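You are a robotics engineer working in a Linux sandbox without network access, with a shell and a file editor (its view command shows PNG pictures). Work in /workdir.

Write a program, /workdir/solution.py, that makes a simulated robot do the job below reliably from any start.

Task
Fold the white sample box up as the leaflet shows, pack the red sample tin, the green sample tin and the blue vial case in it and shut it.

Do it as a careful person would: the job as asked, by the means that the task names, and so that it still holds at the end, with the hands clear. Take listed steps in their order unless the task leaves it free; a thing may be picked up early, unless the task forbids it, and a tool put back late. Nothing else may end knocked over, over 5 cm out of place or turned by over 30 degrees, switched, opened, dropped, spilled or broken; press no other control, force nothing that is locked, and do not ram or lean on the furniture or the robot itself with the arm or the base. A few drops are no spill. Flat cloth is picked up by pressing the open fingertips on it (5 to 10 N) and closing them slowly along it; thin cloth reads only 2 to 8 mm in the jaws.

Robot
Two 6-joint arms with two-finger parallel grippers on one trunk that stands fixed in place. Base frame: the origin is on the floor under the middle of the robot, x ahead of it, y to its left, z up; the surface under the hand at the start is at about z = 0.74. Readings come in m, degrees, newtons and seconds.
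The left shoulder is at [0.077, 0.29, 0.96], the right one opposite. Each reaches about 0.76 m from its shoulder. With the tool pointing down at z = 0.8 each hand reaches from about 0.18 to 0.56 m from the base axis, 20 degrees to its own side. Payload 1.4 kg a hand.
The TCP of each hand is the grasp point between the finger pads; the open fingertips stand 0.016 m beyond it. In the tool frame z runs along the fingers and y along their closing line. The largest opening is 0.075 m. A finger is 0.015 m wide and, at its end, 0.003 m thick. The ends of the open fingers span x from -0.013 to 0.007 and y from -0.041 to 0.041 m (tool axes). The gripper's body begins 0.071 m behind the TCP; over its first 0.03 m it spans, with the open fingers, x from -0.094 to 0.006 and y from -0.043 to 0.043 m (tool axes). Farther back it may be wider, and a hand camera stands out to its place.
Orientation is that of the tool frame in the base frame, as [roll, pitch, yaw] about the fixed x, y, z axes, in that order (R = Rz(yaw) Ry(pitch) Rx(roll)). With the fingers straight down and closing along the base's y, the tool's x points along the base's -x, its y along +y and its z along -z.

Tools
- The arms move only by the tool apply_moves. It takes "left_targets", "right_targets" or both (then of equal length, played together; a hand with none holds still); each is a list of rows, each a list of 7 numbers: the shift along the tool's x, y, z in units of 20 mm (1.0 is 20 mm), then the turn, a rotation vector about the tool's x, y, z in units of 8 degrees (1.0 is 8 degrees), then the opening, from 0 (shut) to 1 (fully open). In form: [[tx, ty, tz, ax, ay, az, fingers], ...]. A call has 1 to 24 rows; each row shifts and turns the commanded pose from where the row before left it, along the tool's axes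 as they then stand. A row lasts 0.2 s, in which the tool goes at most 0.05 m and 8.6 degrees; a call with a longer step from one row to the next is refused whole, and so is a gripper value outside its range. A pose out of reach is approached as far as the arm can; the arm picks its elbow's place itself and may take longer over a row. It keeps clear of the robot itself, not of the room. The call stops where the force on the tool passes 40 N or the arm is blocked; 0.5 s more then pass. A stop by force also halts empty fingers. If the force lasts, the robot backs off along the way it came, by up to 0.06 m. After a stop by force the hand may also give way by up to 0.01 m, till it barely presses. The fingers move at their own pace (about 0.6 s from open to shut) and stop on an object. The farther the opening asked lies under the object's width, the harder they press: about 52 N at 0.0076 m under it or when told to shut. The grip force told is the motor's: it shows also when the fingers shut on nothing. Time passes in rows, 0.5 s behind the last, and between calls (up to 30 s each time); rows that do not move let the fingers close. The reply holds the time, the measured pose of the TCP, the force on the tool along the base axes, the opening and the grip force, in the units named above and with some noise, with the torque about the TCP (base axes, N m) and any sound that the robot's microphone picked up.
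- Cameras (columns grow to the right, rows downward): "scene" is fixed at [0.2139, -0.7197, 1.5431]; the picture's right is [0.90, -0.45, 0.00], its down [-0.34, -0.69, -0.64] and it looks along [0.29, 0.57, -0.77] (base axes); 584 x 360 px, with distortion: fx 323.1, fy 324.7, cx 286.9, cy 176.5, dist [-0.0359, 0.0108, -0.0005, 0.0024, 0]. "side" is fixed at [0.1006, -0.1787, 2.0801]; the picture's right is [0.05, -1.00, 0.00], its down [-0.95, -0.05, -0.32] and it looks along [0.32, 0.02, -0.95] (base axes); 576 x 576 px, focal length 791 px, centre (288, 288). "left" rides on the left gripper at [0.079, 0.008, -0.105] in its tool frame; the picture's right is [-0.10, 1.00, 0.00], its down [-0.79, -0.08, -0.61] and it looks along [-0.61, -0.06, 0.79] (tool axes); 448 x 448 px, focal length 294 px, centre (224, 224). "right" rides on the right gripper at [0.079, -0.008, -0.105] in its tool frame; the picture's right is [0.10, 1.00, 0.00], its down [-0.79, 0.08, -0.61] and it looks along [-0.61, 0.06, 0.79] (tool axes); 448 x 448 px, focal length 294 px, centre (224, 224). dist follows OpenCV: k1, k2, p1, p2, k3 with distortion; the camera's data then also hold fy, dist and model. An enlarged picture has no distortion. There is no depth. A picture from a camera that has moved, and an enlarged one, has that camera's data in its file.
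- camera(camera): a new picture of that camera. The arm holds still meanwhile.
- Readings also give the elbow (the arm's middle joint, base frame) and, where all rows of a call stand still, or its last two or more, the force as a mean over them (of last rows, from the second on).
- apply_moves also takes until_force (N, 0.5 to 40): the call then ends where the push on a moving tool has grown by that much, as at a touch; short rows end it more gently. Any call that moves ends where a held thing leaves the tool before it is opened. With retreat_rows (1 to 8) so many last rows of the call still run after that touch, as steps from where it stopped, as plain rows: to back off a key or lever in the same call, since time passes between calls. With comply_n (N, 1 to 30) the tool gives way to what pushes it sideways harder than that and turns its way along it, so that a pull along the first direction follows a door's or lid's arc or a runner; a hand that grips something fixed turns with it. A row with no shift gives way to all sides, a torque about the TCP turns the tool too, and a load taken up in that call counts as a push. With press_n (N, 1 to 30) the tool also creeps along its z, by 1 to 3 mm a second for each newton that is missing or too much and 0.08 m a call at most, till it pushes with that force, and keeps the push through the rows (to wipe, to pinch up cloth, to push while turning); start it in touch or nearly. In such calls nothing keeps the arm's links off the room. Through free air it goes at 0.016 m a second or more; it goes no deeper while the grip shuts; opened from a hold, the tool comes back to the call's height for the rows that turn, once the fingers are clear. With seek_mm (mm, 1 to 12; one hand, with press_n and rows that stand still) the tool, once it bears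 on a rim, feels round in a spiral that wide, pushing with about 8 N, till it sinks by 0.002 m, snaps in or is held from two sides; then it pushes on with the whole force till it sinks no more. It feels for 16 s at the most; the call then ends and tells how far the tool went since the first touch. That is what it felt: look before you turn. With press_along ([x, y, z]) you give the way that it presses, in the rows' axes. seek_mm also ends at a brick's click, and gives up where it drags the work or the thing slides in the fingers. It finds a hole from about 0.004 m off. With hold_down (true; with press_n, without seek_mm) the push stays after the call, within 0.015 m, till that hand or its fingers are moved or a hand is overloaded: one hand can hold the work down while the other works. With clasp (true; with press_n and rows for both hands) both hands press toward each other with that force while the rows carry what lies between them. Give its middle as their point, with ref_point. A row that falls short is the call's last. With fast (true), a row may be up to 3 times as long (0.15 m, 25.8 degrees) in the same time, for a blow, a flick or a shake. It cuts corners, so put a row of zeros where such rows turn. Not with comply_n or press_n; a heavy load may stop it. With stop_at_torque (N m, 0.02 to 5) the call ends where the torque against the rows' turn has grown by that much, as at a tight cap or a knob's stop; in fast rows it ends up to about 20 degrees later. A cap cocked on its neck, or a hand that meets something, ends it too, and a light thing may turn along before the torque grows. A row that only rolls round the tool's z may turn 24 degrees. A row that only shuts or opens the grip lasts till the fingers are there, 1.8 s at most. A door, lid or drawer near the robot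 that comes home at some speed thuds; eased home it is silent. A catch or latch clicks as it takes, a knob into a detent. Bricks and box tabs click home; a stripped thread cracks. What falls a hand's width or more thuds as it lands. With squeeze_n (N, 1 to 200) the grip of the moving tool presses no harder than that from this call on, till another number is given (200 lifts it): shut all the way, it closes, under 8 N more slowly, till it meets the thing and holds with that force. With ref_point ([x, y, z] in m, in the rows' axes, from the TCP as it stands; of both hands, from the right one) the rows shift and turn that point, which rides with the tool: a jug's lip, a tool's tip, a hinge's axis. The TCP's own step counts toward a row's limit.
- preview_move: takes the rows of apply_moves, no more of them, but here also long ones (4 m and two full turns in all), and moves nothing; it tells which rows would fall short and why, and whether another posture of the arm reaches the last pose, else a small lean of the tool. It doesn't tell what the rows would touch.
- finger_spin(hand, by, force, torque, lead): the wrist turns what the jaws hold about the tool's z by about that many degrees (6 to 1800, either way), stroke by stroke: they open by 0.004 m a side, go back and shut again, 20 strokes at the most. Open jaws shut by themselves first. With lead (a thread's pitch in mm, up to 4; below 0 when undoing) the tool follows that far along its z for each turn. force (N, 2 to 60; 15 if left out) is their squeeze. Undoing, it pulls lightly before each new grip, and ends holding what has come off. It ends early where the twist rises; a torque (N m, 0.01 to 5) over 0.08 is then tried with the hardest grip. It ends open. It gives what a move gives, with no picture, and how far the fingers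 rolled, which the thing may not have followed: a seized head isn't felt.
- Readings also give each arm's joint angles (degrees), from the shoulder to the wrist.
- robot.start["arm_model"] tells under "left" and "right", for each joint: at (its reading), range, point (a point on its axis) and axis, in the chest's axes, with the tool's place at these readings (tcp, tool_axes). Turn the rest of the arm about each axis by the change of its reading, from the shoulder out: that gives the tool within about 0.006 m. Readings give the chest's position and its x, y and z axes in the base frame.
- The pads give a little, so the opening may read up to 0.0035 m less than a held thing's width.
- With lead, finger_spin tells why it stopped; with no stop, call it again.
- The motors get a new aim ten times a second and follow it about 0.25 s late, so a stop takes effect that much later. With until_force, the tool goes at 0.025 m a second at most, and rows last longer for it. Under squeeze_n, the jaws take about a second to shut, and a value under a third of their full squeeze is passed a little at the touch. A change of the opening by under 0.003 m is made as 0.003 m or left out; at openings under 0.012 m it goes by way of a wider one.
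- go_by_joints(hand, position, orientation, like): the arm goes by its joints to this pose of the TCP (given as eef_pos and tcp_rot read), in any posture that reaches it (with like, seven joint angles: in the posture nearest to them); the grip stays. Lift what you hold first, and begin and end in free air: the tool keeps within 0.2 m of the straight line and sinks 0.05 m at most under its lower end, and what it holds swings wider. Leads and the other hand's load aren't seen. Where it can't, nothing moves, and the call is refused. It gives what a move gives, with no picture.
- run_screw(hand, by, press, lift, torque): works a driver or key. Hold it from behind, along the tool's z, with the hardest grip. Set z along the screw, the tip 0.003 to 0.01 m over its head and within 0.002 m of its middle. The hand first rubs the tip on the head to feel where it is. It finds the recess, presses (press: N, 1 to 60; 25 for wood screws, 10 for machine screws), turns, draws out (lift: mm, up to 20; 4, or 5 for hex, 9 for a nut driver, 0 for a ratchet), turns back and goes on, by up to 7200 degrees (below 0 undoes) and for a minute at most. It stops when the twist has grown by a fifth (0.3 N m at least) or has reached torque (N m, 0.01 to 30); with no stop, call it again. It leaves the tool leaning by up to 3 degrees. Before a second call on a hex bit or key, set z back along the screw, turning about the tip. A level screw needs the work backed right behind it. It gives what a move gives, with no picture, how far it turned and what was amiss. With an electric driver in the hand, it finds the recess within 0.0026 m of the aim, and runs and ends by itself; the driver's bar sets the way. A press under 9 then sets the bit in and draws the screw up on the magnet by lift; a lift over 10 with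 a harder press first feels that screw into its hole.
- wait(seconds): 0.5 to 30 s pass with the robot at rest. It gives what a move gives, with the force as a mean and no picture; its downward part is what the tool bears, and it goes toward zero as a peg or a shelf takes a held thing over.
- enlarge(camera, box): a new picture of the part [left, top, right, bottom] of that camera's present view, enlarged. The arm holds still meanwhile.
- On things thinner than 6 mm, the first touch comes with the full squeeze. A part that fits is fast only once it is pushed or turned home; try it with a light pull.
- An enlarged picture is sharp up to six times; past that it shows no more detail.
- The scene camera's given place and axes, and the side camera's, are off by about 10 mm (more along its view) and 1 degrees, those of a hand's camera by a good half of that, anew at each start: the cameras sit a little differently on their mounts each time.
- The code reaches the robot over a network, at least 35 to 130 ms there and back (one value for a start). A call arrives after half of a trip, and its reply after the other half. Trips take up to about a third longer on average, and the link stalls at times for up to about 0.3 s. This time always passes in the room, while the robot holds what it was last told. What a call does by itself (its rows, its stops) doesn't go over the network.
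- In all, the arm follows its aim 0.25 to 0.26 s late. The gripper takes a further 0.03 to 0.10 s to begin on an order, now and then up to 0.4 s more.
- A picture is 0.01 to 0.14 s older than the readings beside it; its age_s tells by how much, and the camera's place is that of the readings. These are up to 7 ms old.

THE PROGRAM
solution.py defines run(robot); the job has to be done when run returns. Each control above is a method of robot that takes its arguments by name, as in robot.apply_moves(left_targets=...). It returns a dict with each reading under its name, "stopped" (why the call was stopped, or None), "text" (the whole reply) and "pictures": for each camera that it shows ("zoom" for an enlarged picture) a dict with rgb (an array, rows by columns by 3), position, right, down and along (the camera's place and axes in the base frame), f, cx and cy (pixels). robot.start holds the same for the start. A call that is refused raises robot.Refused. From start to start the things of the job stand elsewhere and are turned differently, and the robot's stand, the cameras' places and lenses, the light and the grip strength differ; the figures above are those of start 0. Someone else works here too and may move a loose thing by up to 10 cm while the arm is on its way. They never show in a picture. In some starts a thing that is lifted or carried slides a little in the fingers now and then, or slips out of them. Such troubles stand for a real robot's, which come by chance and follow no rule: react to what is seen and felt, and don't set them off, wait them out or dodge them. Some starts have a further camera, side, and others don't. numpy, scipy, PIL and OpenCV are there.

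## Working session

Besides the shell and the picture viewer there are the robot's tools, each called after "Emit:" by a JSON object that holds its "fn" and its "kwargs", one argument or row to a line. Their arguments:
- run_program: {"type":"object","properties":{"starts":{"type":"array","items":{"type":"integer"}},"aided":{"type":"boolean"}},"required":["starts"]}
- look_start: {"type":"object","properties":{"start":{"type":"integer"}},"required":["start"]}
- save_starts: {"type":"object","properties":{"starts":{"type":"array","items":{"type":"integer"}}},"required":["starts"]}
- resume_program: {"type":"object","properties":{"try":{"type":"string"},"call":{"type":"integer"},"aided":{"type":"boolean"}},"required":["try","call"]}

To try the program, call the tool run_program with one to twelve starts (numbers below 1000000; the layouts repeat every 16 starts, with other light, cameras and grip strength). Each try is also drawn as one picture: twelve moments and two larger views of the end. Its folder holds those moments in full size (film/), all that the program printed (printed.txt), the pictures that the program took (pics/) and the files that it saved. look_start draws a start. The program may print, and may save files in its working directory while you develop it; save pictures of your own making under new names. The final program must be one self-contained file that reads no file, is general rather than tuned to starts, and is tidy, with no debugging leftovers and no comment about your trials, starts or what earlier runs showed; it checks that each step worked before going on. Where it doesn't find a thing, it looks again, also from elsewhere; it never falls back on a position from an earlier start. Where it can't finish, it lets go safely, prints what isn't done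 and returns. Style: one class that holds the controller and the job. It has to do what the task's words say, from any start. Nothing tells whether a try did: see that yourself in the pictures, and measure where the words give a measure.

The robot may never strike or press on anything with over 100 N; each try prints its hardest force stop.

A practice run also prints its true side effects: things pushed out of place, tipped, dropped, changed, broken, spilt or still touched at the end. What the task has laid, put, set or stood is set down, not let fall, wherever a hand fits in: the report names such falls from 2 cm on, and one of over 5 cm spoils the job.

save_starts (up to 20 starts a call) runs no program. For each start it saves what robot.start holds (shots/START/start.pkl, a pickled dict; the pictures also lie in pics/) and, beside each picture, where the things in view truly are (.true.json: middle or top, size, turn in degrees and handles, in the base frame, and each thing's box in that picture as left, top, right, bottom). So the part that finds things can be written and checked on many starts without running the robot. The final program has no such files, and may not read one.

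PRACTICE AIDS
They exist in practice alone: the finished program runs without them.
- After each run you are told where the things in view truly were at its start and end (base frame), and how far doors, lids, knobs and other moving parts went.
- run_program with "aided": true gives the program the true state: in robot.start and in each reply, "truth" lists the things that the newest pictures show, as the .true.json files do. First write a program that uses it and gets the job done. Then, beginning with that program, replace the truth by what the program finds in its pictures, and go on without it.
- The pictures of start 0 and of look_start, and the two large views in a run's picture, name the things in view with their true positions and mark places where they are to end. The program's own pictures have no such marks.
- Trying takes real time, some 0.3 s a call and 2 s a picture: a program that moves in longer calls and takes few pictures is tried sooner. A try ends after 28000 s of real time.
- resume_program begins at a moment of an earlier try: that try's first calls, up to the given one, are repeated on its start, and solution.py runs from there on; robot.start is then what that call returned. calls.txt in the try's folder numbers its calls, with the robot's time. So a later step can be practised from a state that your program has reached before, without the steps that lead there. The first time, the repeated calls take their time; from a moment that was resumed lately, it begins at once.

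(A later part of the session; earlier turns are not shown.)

View /workdir/v/a.png

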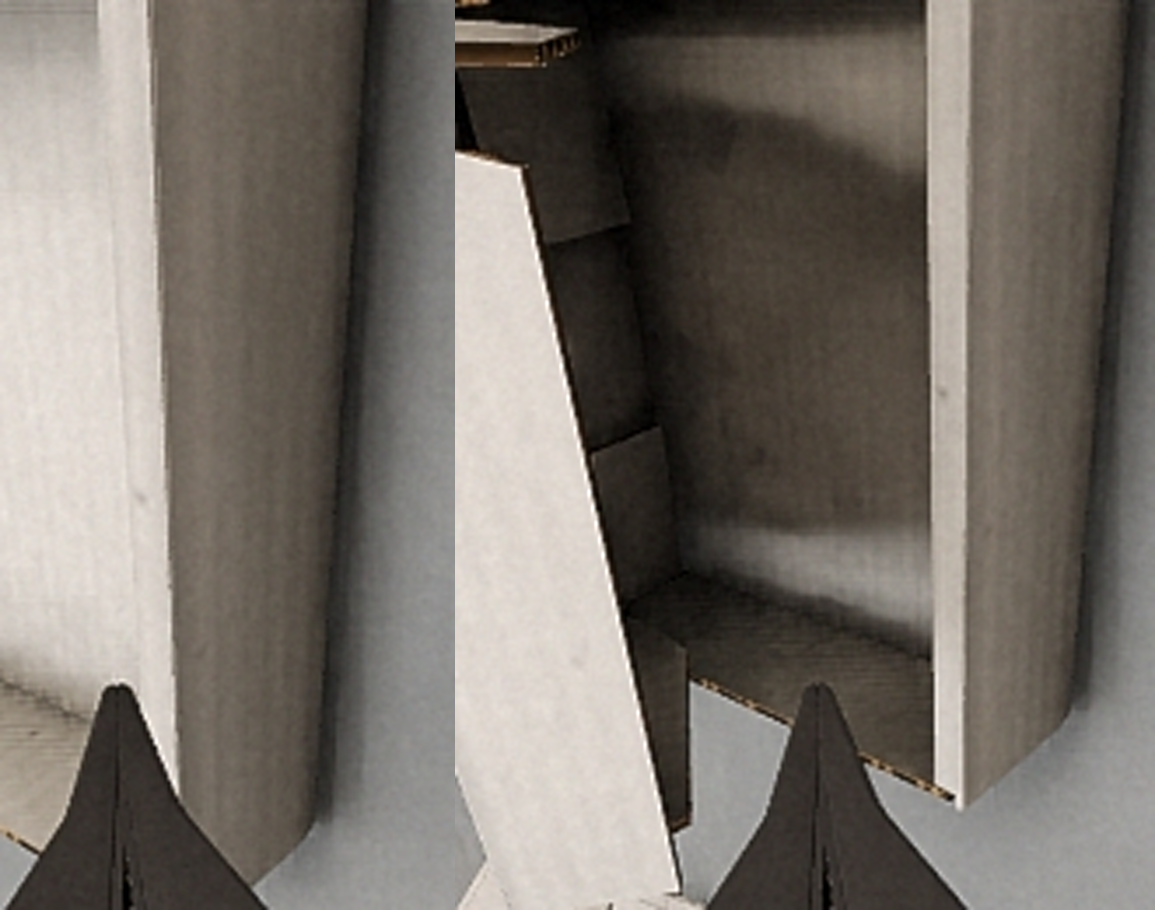

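```bash
cd /workdir; ls; wc -l src/*
```

```text
cal.pkl
dev.py
exp
kin.py
last.sh
layouts.npy
lib0.py
lib1.py
mk.sh
mont.py
off.py
old
pics
runs
shots
solution.py
src
start0
v
vis.py
  212 src/a_geom.py
  134 src/b_vision.py
  269 src/c_ctl.py
  197 src/d_fold.py
  100 src/e_lid.py
   72 src/x_dbg.py
  984 total
```

```bash
cd /workdir; cat mk.sh; cat src/a_geom.py src/b_vision.py
```

```text
#!/bin/bash
# mk.sh exp.py [mark.pkl] : library + debug layer + experiment (+ saved state for resume_program) -> solution.py
cd /workdir; cat src/[a-h]_*.py src/x_dbg.py $1 > solution.py
[ -n "$2" ] && python3 -c "
import base64,zlib,pickle;b=open('$2','rb').read();print('SAVED=%r'%base64.b64encode(zlib.compress(b)));import sys;print('resume at call',pickle.loads(b)['n'],file=sys.stderr)" >> solution.py
python3 -c "import ast;ast.parse(open('/workdir/solution.py').read())"
"""Folds the sample box, packs the two tins and the vial case in it and shuts it.

All work is planned in the box's frame, in millimetres and degrees: X across the box (away from
the robot), Y toward the front wall, Z up from the table. The arms' readings are several degrees
off, so each hand is calibrated on the way by fitting a model of the box to its camera's pictures.
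"""
from types import SimpleNamespace as Record

import cv2
import numpy as np
from scipy.ndimage import map_coordinates
from scipy.spatial.transform import Rotation

LEFT, RIGHT = 'left', 'right'


def vec(*values):
    return np.array(values, float)


def rot(vector):
    """Matrix of a rotation vector in degrees."""
    return cv2.Rodrigues(np.radians(np.array(vector, float)))[0]


def rotvec(matrix):
    """Rotation vector of a matrix, in degrees."""
    return np.degrees(Rotation.from_matrix(matrix).as_rotvec())


def rx(angle):
    return rot((angle, 0, 0))


def ry(angle):
    return rot((0, angle, 0))


def rz(angle):
    return rot((0, 0, angle))


def sin(angle):
    return np.sin(np.radians(angle))


def cos(angle):
    return np.cos(np.radians(angle))


def norm(vector):
    return float(np.linalg.norm(vector))


# ---------------------------------------------------------------- the arms

JOINTS = [0, 1, 3, 4, 5, 6]                     # the third of the seven readings is no joint
DEAD_BAND = vec(.33, 1.1, .75, .62, .65, .65)   # lag of each joint by friction, degrees
STIFFNESS = np.radians(vec(80, 80, 80, 10, 10, 10))  # of each joint's servo, N m a degree
TIP = vec(0, 0, 16)                             # the fingers' end, from the TCP
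FULL_OPENING = 75.
DOWN = np.diag([-1., 1, -1])
UP = vec(0, 0, 1)


def tool(yaw=0, lean=0, toward=0):
    """Tool turned by yaw about the vertical, its fingers leant to point toward an azimuth."""
    return rz(toward) @ ry(-lean) @ rz(yaw - toward) @ DOWN


def push(x=0, y=0, z=0, at=(0, 0, 0)):
    """The load (N and N m) of a force that the hand exerts at an offset from the fingers' end."""
    return np.r_[x, y, z, np.cross(at, (x, y, z)) / 1000]


def landing(place, load):
    """Stations that bring the fingers down gently on a place and then build up a load."""
    return [place + 8 * UP, place + 3 * UP, place, *((None, None, None, load * part) for part in (.06, .12, .2, 1))]


def make_chain(model, chest):
    axes = np.array(model['axis'])[JOINTS]
    return Record(at=np.array(model['at'])[JOINTS], range=np.array(model['range'])[JOINTS].T,
                  points=(np.array(model['point'])[JOINTS] + chest) * 1000,
                  axes=axes / np.linalg.norm(axes, axis=1)[:, None],
                  tcp=(np.array(model['tcp']) + chest) * 1000,
                  turn=Rotation.from_matrix(np.array(model['tool_axes']).T).as_matrix())


def forward(chain, q):
    """TCP, tool axes, Jacobian (mm and degrees per degree) and the joints' places."""
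    turn, shift, points, axes = np.eye(3), np.zeros(3), np.zeros((6, 3)), np.zeros((6, 3))
    for i, angle in enumerate(q - chain.at):
        points[i], axes[i] = turn @ chain.points[i] + shift, turn @ chain.axes[i]
        turn = turn @ rot(chain.axes[i] * angle)
        shift = points[i] - turn @ chain.points[i]
    tcp = turn @ chain.tcp + shift
    return tcp, turn @ chain.turn, np.vstack([np.radians(np.cross(axes, tcp - points)).T, axes.T]), points


def inverse(chain, tcp, turn, q, slack=0):
    """Joint angles near q for a pose, and by how many millimetres they miss it."""
    weight = vec(1, 1, 1, 3, 3, 3)
    for _ in range(40):
        place, axes, jacobian, _ = forward(chain, q)
        error = np.r_[tcp - place, rotvec(turn @ axes.T)] * weight
        if np.abs(error).max() < .01:
            break
        jacobian = jacobian * weight[:, None]
        step = np.linalg.solve(jacobian.T @ jacobian + .02 * np.eye(6), jacobian.T @ error)
        q = np.clip(q + step * min(1, 10 / np.abs(step).max()), chain.range[0] - slack, chain.range[1] + slack)
    return q, norm(error)


def gravity_torques(chain, q):
    """Rough weight torque on each joint (N m); the joints' flex and play follow it."""
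    tcp, turn, jacobian, points = forward(chain, q)
    masses = [(1, 1.3, points[1:3].mean(0)), (2, 1., points[2:4].mean(0)), (3, .45, points[3:5].mean(0)),
              (4, .4, points[5]), (5, .6, tcp + turn @ vec(-40, 0, -90))]
    return np.array([sum(np.cross(place - points[j], vec(0, 0, -.00981 * mass)) @ jacobian[3:, j]
                         for link, mass, place in masses if link >= j) for j in range(6)])


# ---------------------------------------------------------------- the box

CARD = 3.


def set_angle(peak):
    """The angle that a crease keeps after it was held at peak for some seconds."""
    return max(.62 * peak - 6, min(peak, 6))


def mirrored(half):
    return half + [(-x, y) for x, y in half[::-1]]


def make_panels():
    """Each panel of the flat blank: parent, hinge point, hinge axis, outline, the outline's creases."""
    panels = {
        'base': (None, (0, 0), (1, 0), mirrored([(86.5, -81.6), (86.5, 81.6)]), (0, 1, 2, 3)),
        'front': ('base', (0, 81.6), (1, 0), mirrored([(86.4, 81.6), (87.9, 86.5), (87.9, 130.6)]), (0, 2, 4, 5)),
        'top': ('front', (0, 130.6), (1, 0), mirrored([(83.5, 130.6), (83.5, 137.5)]), (1, 3)),
        'inner': ('top', (0, 137.5), (1, 0), mirrored([(83.5, 137.5), (80.6, 183.9), (65.1, 183.9), (63.1, 186.9),
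                                                       (32.2, 186.9), (30, 183.9)]), (2, 4, 6, 8, 11)),
        'back': ('base', (0, -81.6), (-1, 0), mirrored([(86.3, -130.6), (86.3, -81.6)]), (1, 3)),
        'lid': ('back', (0, -130.6), (-1, 0), mirrored([(82.3, -283.2), (82.3, -130.6)]), (0, 1, 2, 3)),
        'flap': ('lid', (0, -283.2), (-1, 0), mirrored([(65, -323.3), (76.9, -283.2)]), (1,))}
    pairs = {
        'side': ('base', (86.5, 0), (0, -1), [(86.5, -78.2), (135.8, -78.2), (135.8, 78.2), (86.5, 78.2)], (0, 2, 3)),
        'front ear': ('side', (0, 78.2), (1, 0),
                      [(90, 78.2), (133.7, 78.2), (133.7, 117.8), (123.5, 137.8), (90, 137.8)], (0,)),
        'back ear': ('side', (0, -78.2), (-1, 0),
                     [(90, -78.2), (90, -134.3), (123.4, -134.3), (133.7, -114.5), (133.7, -78.2)], (4,)),
        'wing': ('lid', (82.3, 0), (0, -1), [(82.3, -137.4), (82.3, -276.4), (122.9, -260.2), (122.9, -182),
                                             (114.7, -165.4), (106.6, -152.9), (97.3, -143.2), (89.6, -138.4)], (0,))}
    for name, (parent, hinge, axis, outline, creases) in pairs.items():
        for sign, which in ((1, 'far '), (-1, 'near ')):
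            panels[which + name] = (which + parent if parent == 'side' else parent, (sign * hinge[0], hinge[1]),
                                    (axis[0], sign * axis[1]), [(sign * x, y) for x, y in outline], creases)
    return panels


PANELS = make_panels()
NAMES = list(PANELS)
SLOTS = [[(s * 29.6, 72.5), (s * 65.8, 72.5), (s * 65.8, 77), (s * 29.6, 77)] for s in (1, -1)]
HULLS = {name: cv2.convexHull(np.array(panel[3], np.float32))[:, 0].astype(float) for name, panel in PANELS.items()}


# The panels that are lifted from the table: where on the crease, which way they lie from it, and how far.
CREASES = {'far side': ((86.5, -45), 0, 49.3), 'near side': ((-86.5, -35), 180, 49.3), 'inner': ((-5, 137.5), 90, 46.4),
           'far wing': ((82.3, -222), 0, 40.6), 'near wing': ((-82.3, -222), 180, 40.6), 'flap': ((0, -283.2), -90, 40.1)}


def panel_frames(folds):
    """For each panel the turn and shift that take its flat coordinates to the box's."""
    frames = {'base': (np.eye(3), np.zeros(3))}
    for name in NAMES[1:]:
        parent, hinge, axis = PANELS[name][:3]
        turn, shift = frames[parent]
        hinge, fold = vec(*hinge, CARD / 2), rot(vec(*axis, 0) * folds.get(name, 0))
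        frames[name] = turn @ fold, shift + turn @ (hinge - fold @ hinge)
    return frames


def winding(outline):
    edges = np.roll(outline, -1, 0) - outline
    return edges, np.sign(np.sum(outline[:, 0] * edges[:, 1] - outline[:, 1] * edges[:, 0]))


def make_samples(gap=4.):
    """Points on the cut edges: panel, x, y, tangent, normal into the card."""
    samples = []
    for k, name in enumerate(NAMES):
        loops = [(*PANELS[name][3:], 1)] + [(slot, (), -1) for slot in SLOTS if name == 'base']
        for outline, creases, sense in loops:
            outline = np.array(outline, float)
            edges, sign = winding(outline)
            for i, edge in enumerate(edges):
                count, along = max(1, round(norm(edge) / gap)), edge / norm(edge)
                samples += [(k, *(outline[i] + edge * (j + .5) / count), *along, *(along[::-1] * (-1, 1) * sign * sense))
                            for j in range(count) if i not in creases]
    return np.array(samples)


SAMPLES = make_samples()


def inside(hull, points):
    edges, sign = winding(hull)
    offsets = points[:, None] - hull
    return (sign * (edges[:, 0] * offsets[..., 1] - edges[:, 1] * offsets[..., 0]) > 0).all(1)


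# ---------------------------------------------------------------- pictures

def make_view(picture):
    rgb = np.asarray(picture['rgb'])
    gray = cv2.GaussianBlur(rgb.astype(np.float32).mean(2), (0, 0), .7)
    white = np.percentile(gray, 96)
    dark = cv2.morphologyEx((gray < .33 * white).astype(np.uint8), cv2.MORPH_OPEN, np.ones((9, 9), np.uint8))
    return Record(rgb=rgb, gray=gray, white=white, dark=cv2.dilate(dark, np.ones((7, 7), np.uint8)),
                  size=vec(*gray.shape[::-1]), eye=np.array(picture['position']) * 1000,
                  turn=Rotation.from_matrix(np.array([picture[k] for k in ('right', 'down', 'along')]).T).as_matrix(),
                  focal=vec(picture['f'], picture.get('fy', picture['f'])),
                  centre=vec(picture['cx'], picture['cy']) - .5, dist=picture.get('dist'))


def project(view, points):
    """Pixels of points that are given in the camera's frame."""
    flat = points[..., :2] / np.maximum(points[..., 2:], 1)
    if view.dist is not None:
        k1, k2, p1, p2, k3 = view.dist
        x, y = flat[..., 0], flat[..., 1]
        r = np.minimum(x * x + y * y, 2)
        scale = 1 + r * (k1 + r * (k2 + r * k3))
        flat = np.stack([x * scale + 2 * p1 * x * y + p2 * (r + 2 * x * x),
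                         y * scale + p1 * (r + 2 * y * y) + 2 * p2 * x * y], -1)
    return flat * view.focal + view.centre


def sample(image, pixels, order=1):
    return map_coordinates(image, [pixels[..., 1], pixels[..., 0]], order=order, mode='nearest')


def find_eye(view, mount, opening):
    """The hand camera's true place in the tool's frame, from where it sees the open fingertips."""
    tips = vec((4.5, -opening / 2 - 2, 15), (4.5, opening / 2 + 2, 15))
    expected = project(view, (tips - mount.eye) @ mount.turn)
    across = (expected[1] - expected[0]) / norm(expected[1] - expected[0])
    down, grid, rays = vec(-across[1], across[0]), np.arange(-45, 45, .25), []
    for pixel in expected:
        patch = sample(view.rgb.astype(np.float32).mean(2),
                       pixel + grid[None, :, None] * across + grid[:, None, None] * down, 3)
        dark, light = np.percentile(patch[-80:], 8), np.median(patch[:200])
        count, labels, stats, _ = cv2.connectedComponentsWithStats((patch < (dark + light) / 2).astype(np.uint8))
        fingers = [i for i in range(1, count) if stats[i, 1] > 0 and stats[i, 1] + stats[i, 3] == len(grid)]
        if not fingers or light < 2.2 * dark:
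            return None
        finger = max(fingers, key=lambda i: stats[i, 4])
        top = stats[finger, 1]
        column = np.nonzero(labels[top:top + 4] == finger)[1].mean()
        ray = mount.turn @ np.r_[(pixel + (grid[0] + column / 4) * across + grid[top] * down - view.centre) / view.focal, 1]
        rays.append(np.eye(3) - np.outer(ray, ray) / (ray @ ray))
    eye = np.linalg.solve(sum(rays), sum(ray @ tip for ray, tip in zip(rays, tips)))
    return eye if norm(rays[0] @ (eye - tips[0])) < .9 and norm(eye - mount.eye) < 24 else None


def edge_points(frames, eye, index, face=None):
    """Edge samples on the card's face that looks at the eye: points, tangents, inward normals, face, face normals."""
    samples = SAMPLES[index]
    panel = samples[:, 0].astype(int)
    turns, shifts = (np.array([frames[name][i] for name in NAMES])[panel] for i in (0, 1))
    points, tangents, inward = (turns[..., 0] * samples[:, i, None] + turns[..., 1] * samples[:, i + 1, None]
                                for i in (1, 3, 5))
    normals = turns[..., 2]
    points = points + shifts + CARD / 2 * normals
    if face is None:
        face = np.sign(((eye - points) * normals).sum(1))
    return points + CARD / 2 * face[:, None] * normals, tangents, inward, face, normals


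def hidden(frames, eye, points, owner):
    covered = np.zeros(len(points), bool)
    for k, name in enumerate(NAMES):
        turn, shift = frames[name]
        origin, local = (eye - shift) @ turn - (0, 0, CARD / 2), (points - shift) @ turn - (0, 0, CARD / 2)
        behind = np.flatnonzero((local[:, 2] * origin[2] < 0) & (owner != k))
        local = local[behind]
        crossing = local + (origin - local) * (local[:, 2] / (local[:, 2] - origin[2]))[:, None]
        covered[behind[inside(HULLS[name], crossing[:, :2])]] = True
    return covered


def match_edges(view, frames, turn, eye, reach):
    """Finds the picture's edge beside each edge sample that a camera (turn, eye in the box's frame) should see."""
    index = np.arange(len(SAMPLES))
    points, tangents, inward, face, normals = edge_points(frames, eye, index)
    local, rays = (points - eye) @ turn, eye - points
    pixels = project(view, local)
    shown = ((local[:, 2] > 30) & (pixels > 3).all(1) & (pixels < view.size - 4).all(1)
             & (np.abs((rays * normals).sum(1)) > .12 * np.linalg.norm(rays, axis=1)))
    shown[shown] = ~hidden(frames, eye, points[shown], SAMPLES[shown, 0])
    index, tangents, inward, face, pixels, local = (a[shown] for a in (index, tangents, inward, face, pixels, local))
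    along = project(view, local + tangents @ turn) - pixels
    along /= np.linalg.norm(along, axis=1)[:, None] + 1e-9
    outward = along[:, ::-1] * (1, -1)
    outward *= -np.sign(((project(view, local + inward @ turn) - pixels) * outward).sum(1))[:, None]
    steps = np.arange(-reach - 3, reach + 3.1)
    line = pixels[:, None] + steps[:, None] * outward[:, None]
    profile = sum(sample(view.gray, line + side * along[:, None]) for side in (-1.5, 0, 1.5)) / 3 / view.white
    fall = profile[:, :-2] - profile[:, 2:]
    middle, line, steps = fall[:, 2:-2], line[:, 3:-3], steps[3:-3]
    peaks = ((middle >= fall[:, 1:-3]) & (middle > fall[:, 3:-1]) & (middle > .05) & (profile[:, :-6] > .45)
             & (sample(view.dark, line, 0) == 0) & (line > 2).all(2) & (line < view.size - 3).all(2))
    score = np.where(peaks, np.minimum(middle, .15) * np.exp(-.7 * (steps / reach) ** 2), 0)
    rows, best = np.arange(len(index)), score.argmax(1)
    before, peak, after = (fall[rows, best + i] for i in (1, 2, 3))
    offset = steps[best] + np.clip(.5 * (before - after) / np.minimum(before - 2 * peak + after, -1e-6), -.5, .5)
    hit = score[rows, best] > 0
    return Record(index=index[hit], face=face[hit], normal=outward[hit], pixels=(pixels + offset[:, None] * outward)[hit],
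                  shown=index[sample(view.dark, pixels, 0) == 0], expected=pixels)


def fit_edges(view, model, size, reaches, guess=None):
    """Fits model(x) = (folds, camera turn, eye) to a picture; x has a standard normal prior."""
    x = np.zeros(size) if guess is None else guess
    for reach in reaches:
        folds, turn, eye = model(x)
        found = match_edges(view, panel_frames(folds), turn, eye, reach)

        def misfit(at):
            folds, turn, eye = model(at)
            points = edge_points(panel_frames(folds), eye, found.index, found.face)[0]
            return ((project(view, (points - eye) @ turn) - found.pixels) * found.normal).sum(1)

        error, step = misfit(x), np.zeros(size)
        jacobian = np.array([(misfit(x + nudge * 1e-3) - error) * 1e3 for nudge in np.eye(size)]).T
        for scale in np.geomspace(reach, max(reach / 5, .7), 6):
            weight = 1 / (1 + ((error + jacobian @ step) / scale) ** 2) ** 2 / max(1.5, reach / 2) ** 2
            information = jacobian.T @ (jacobian * weight[:, None]) + np.eye(size)
            step = -np.linalg.solve(information, jacobian.T @ (weight * error) + x)
        x = x + step
    fitting = found.index[np.abs(error + jacobian @ step) < 1.2]
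    return Record(x=x, cov=np.linalg.inv(information), fitting=fitting, shown=found.shown, found=found,
                  score=len(fitting) - 1.5 * x @ x)
```

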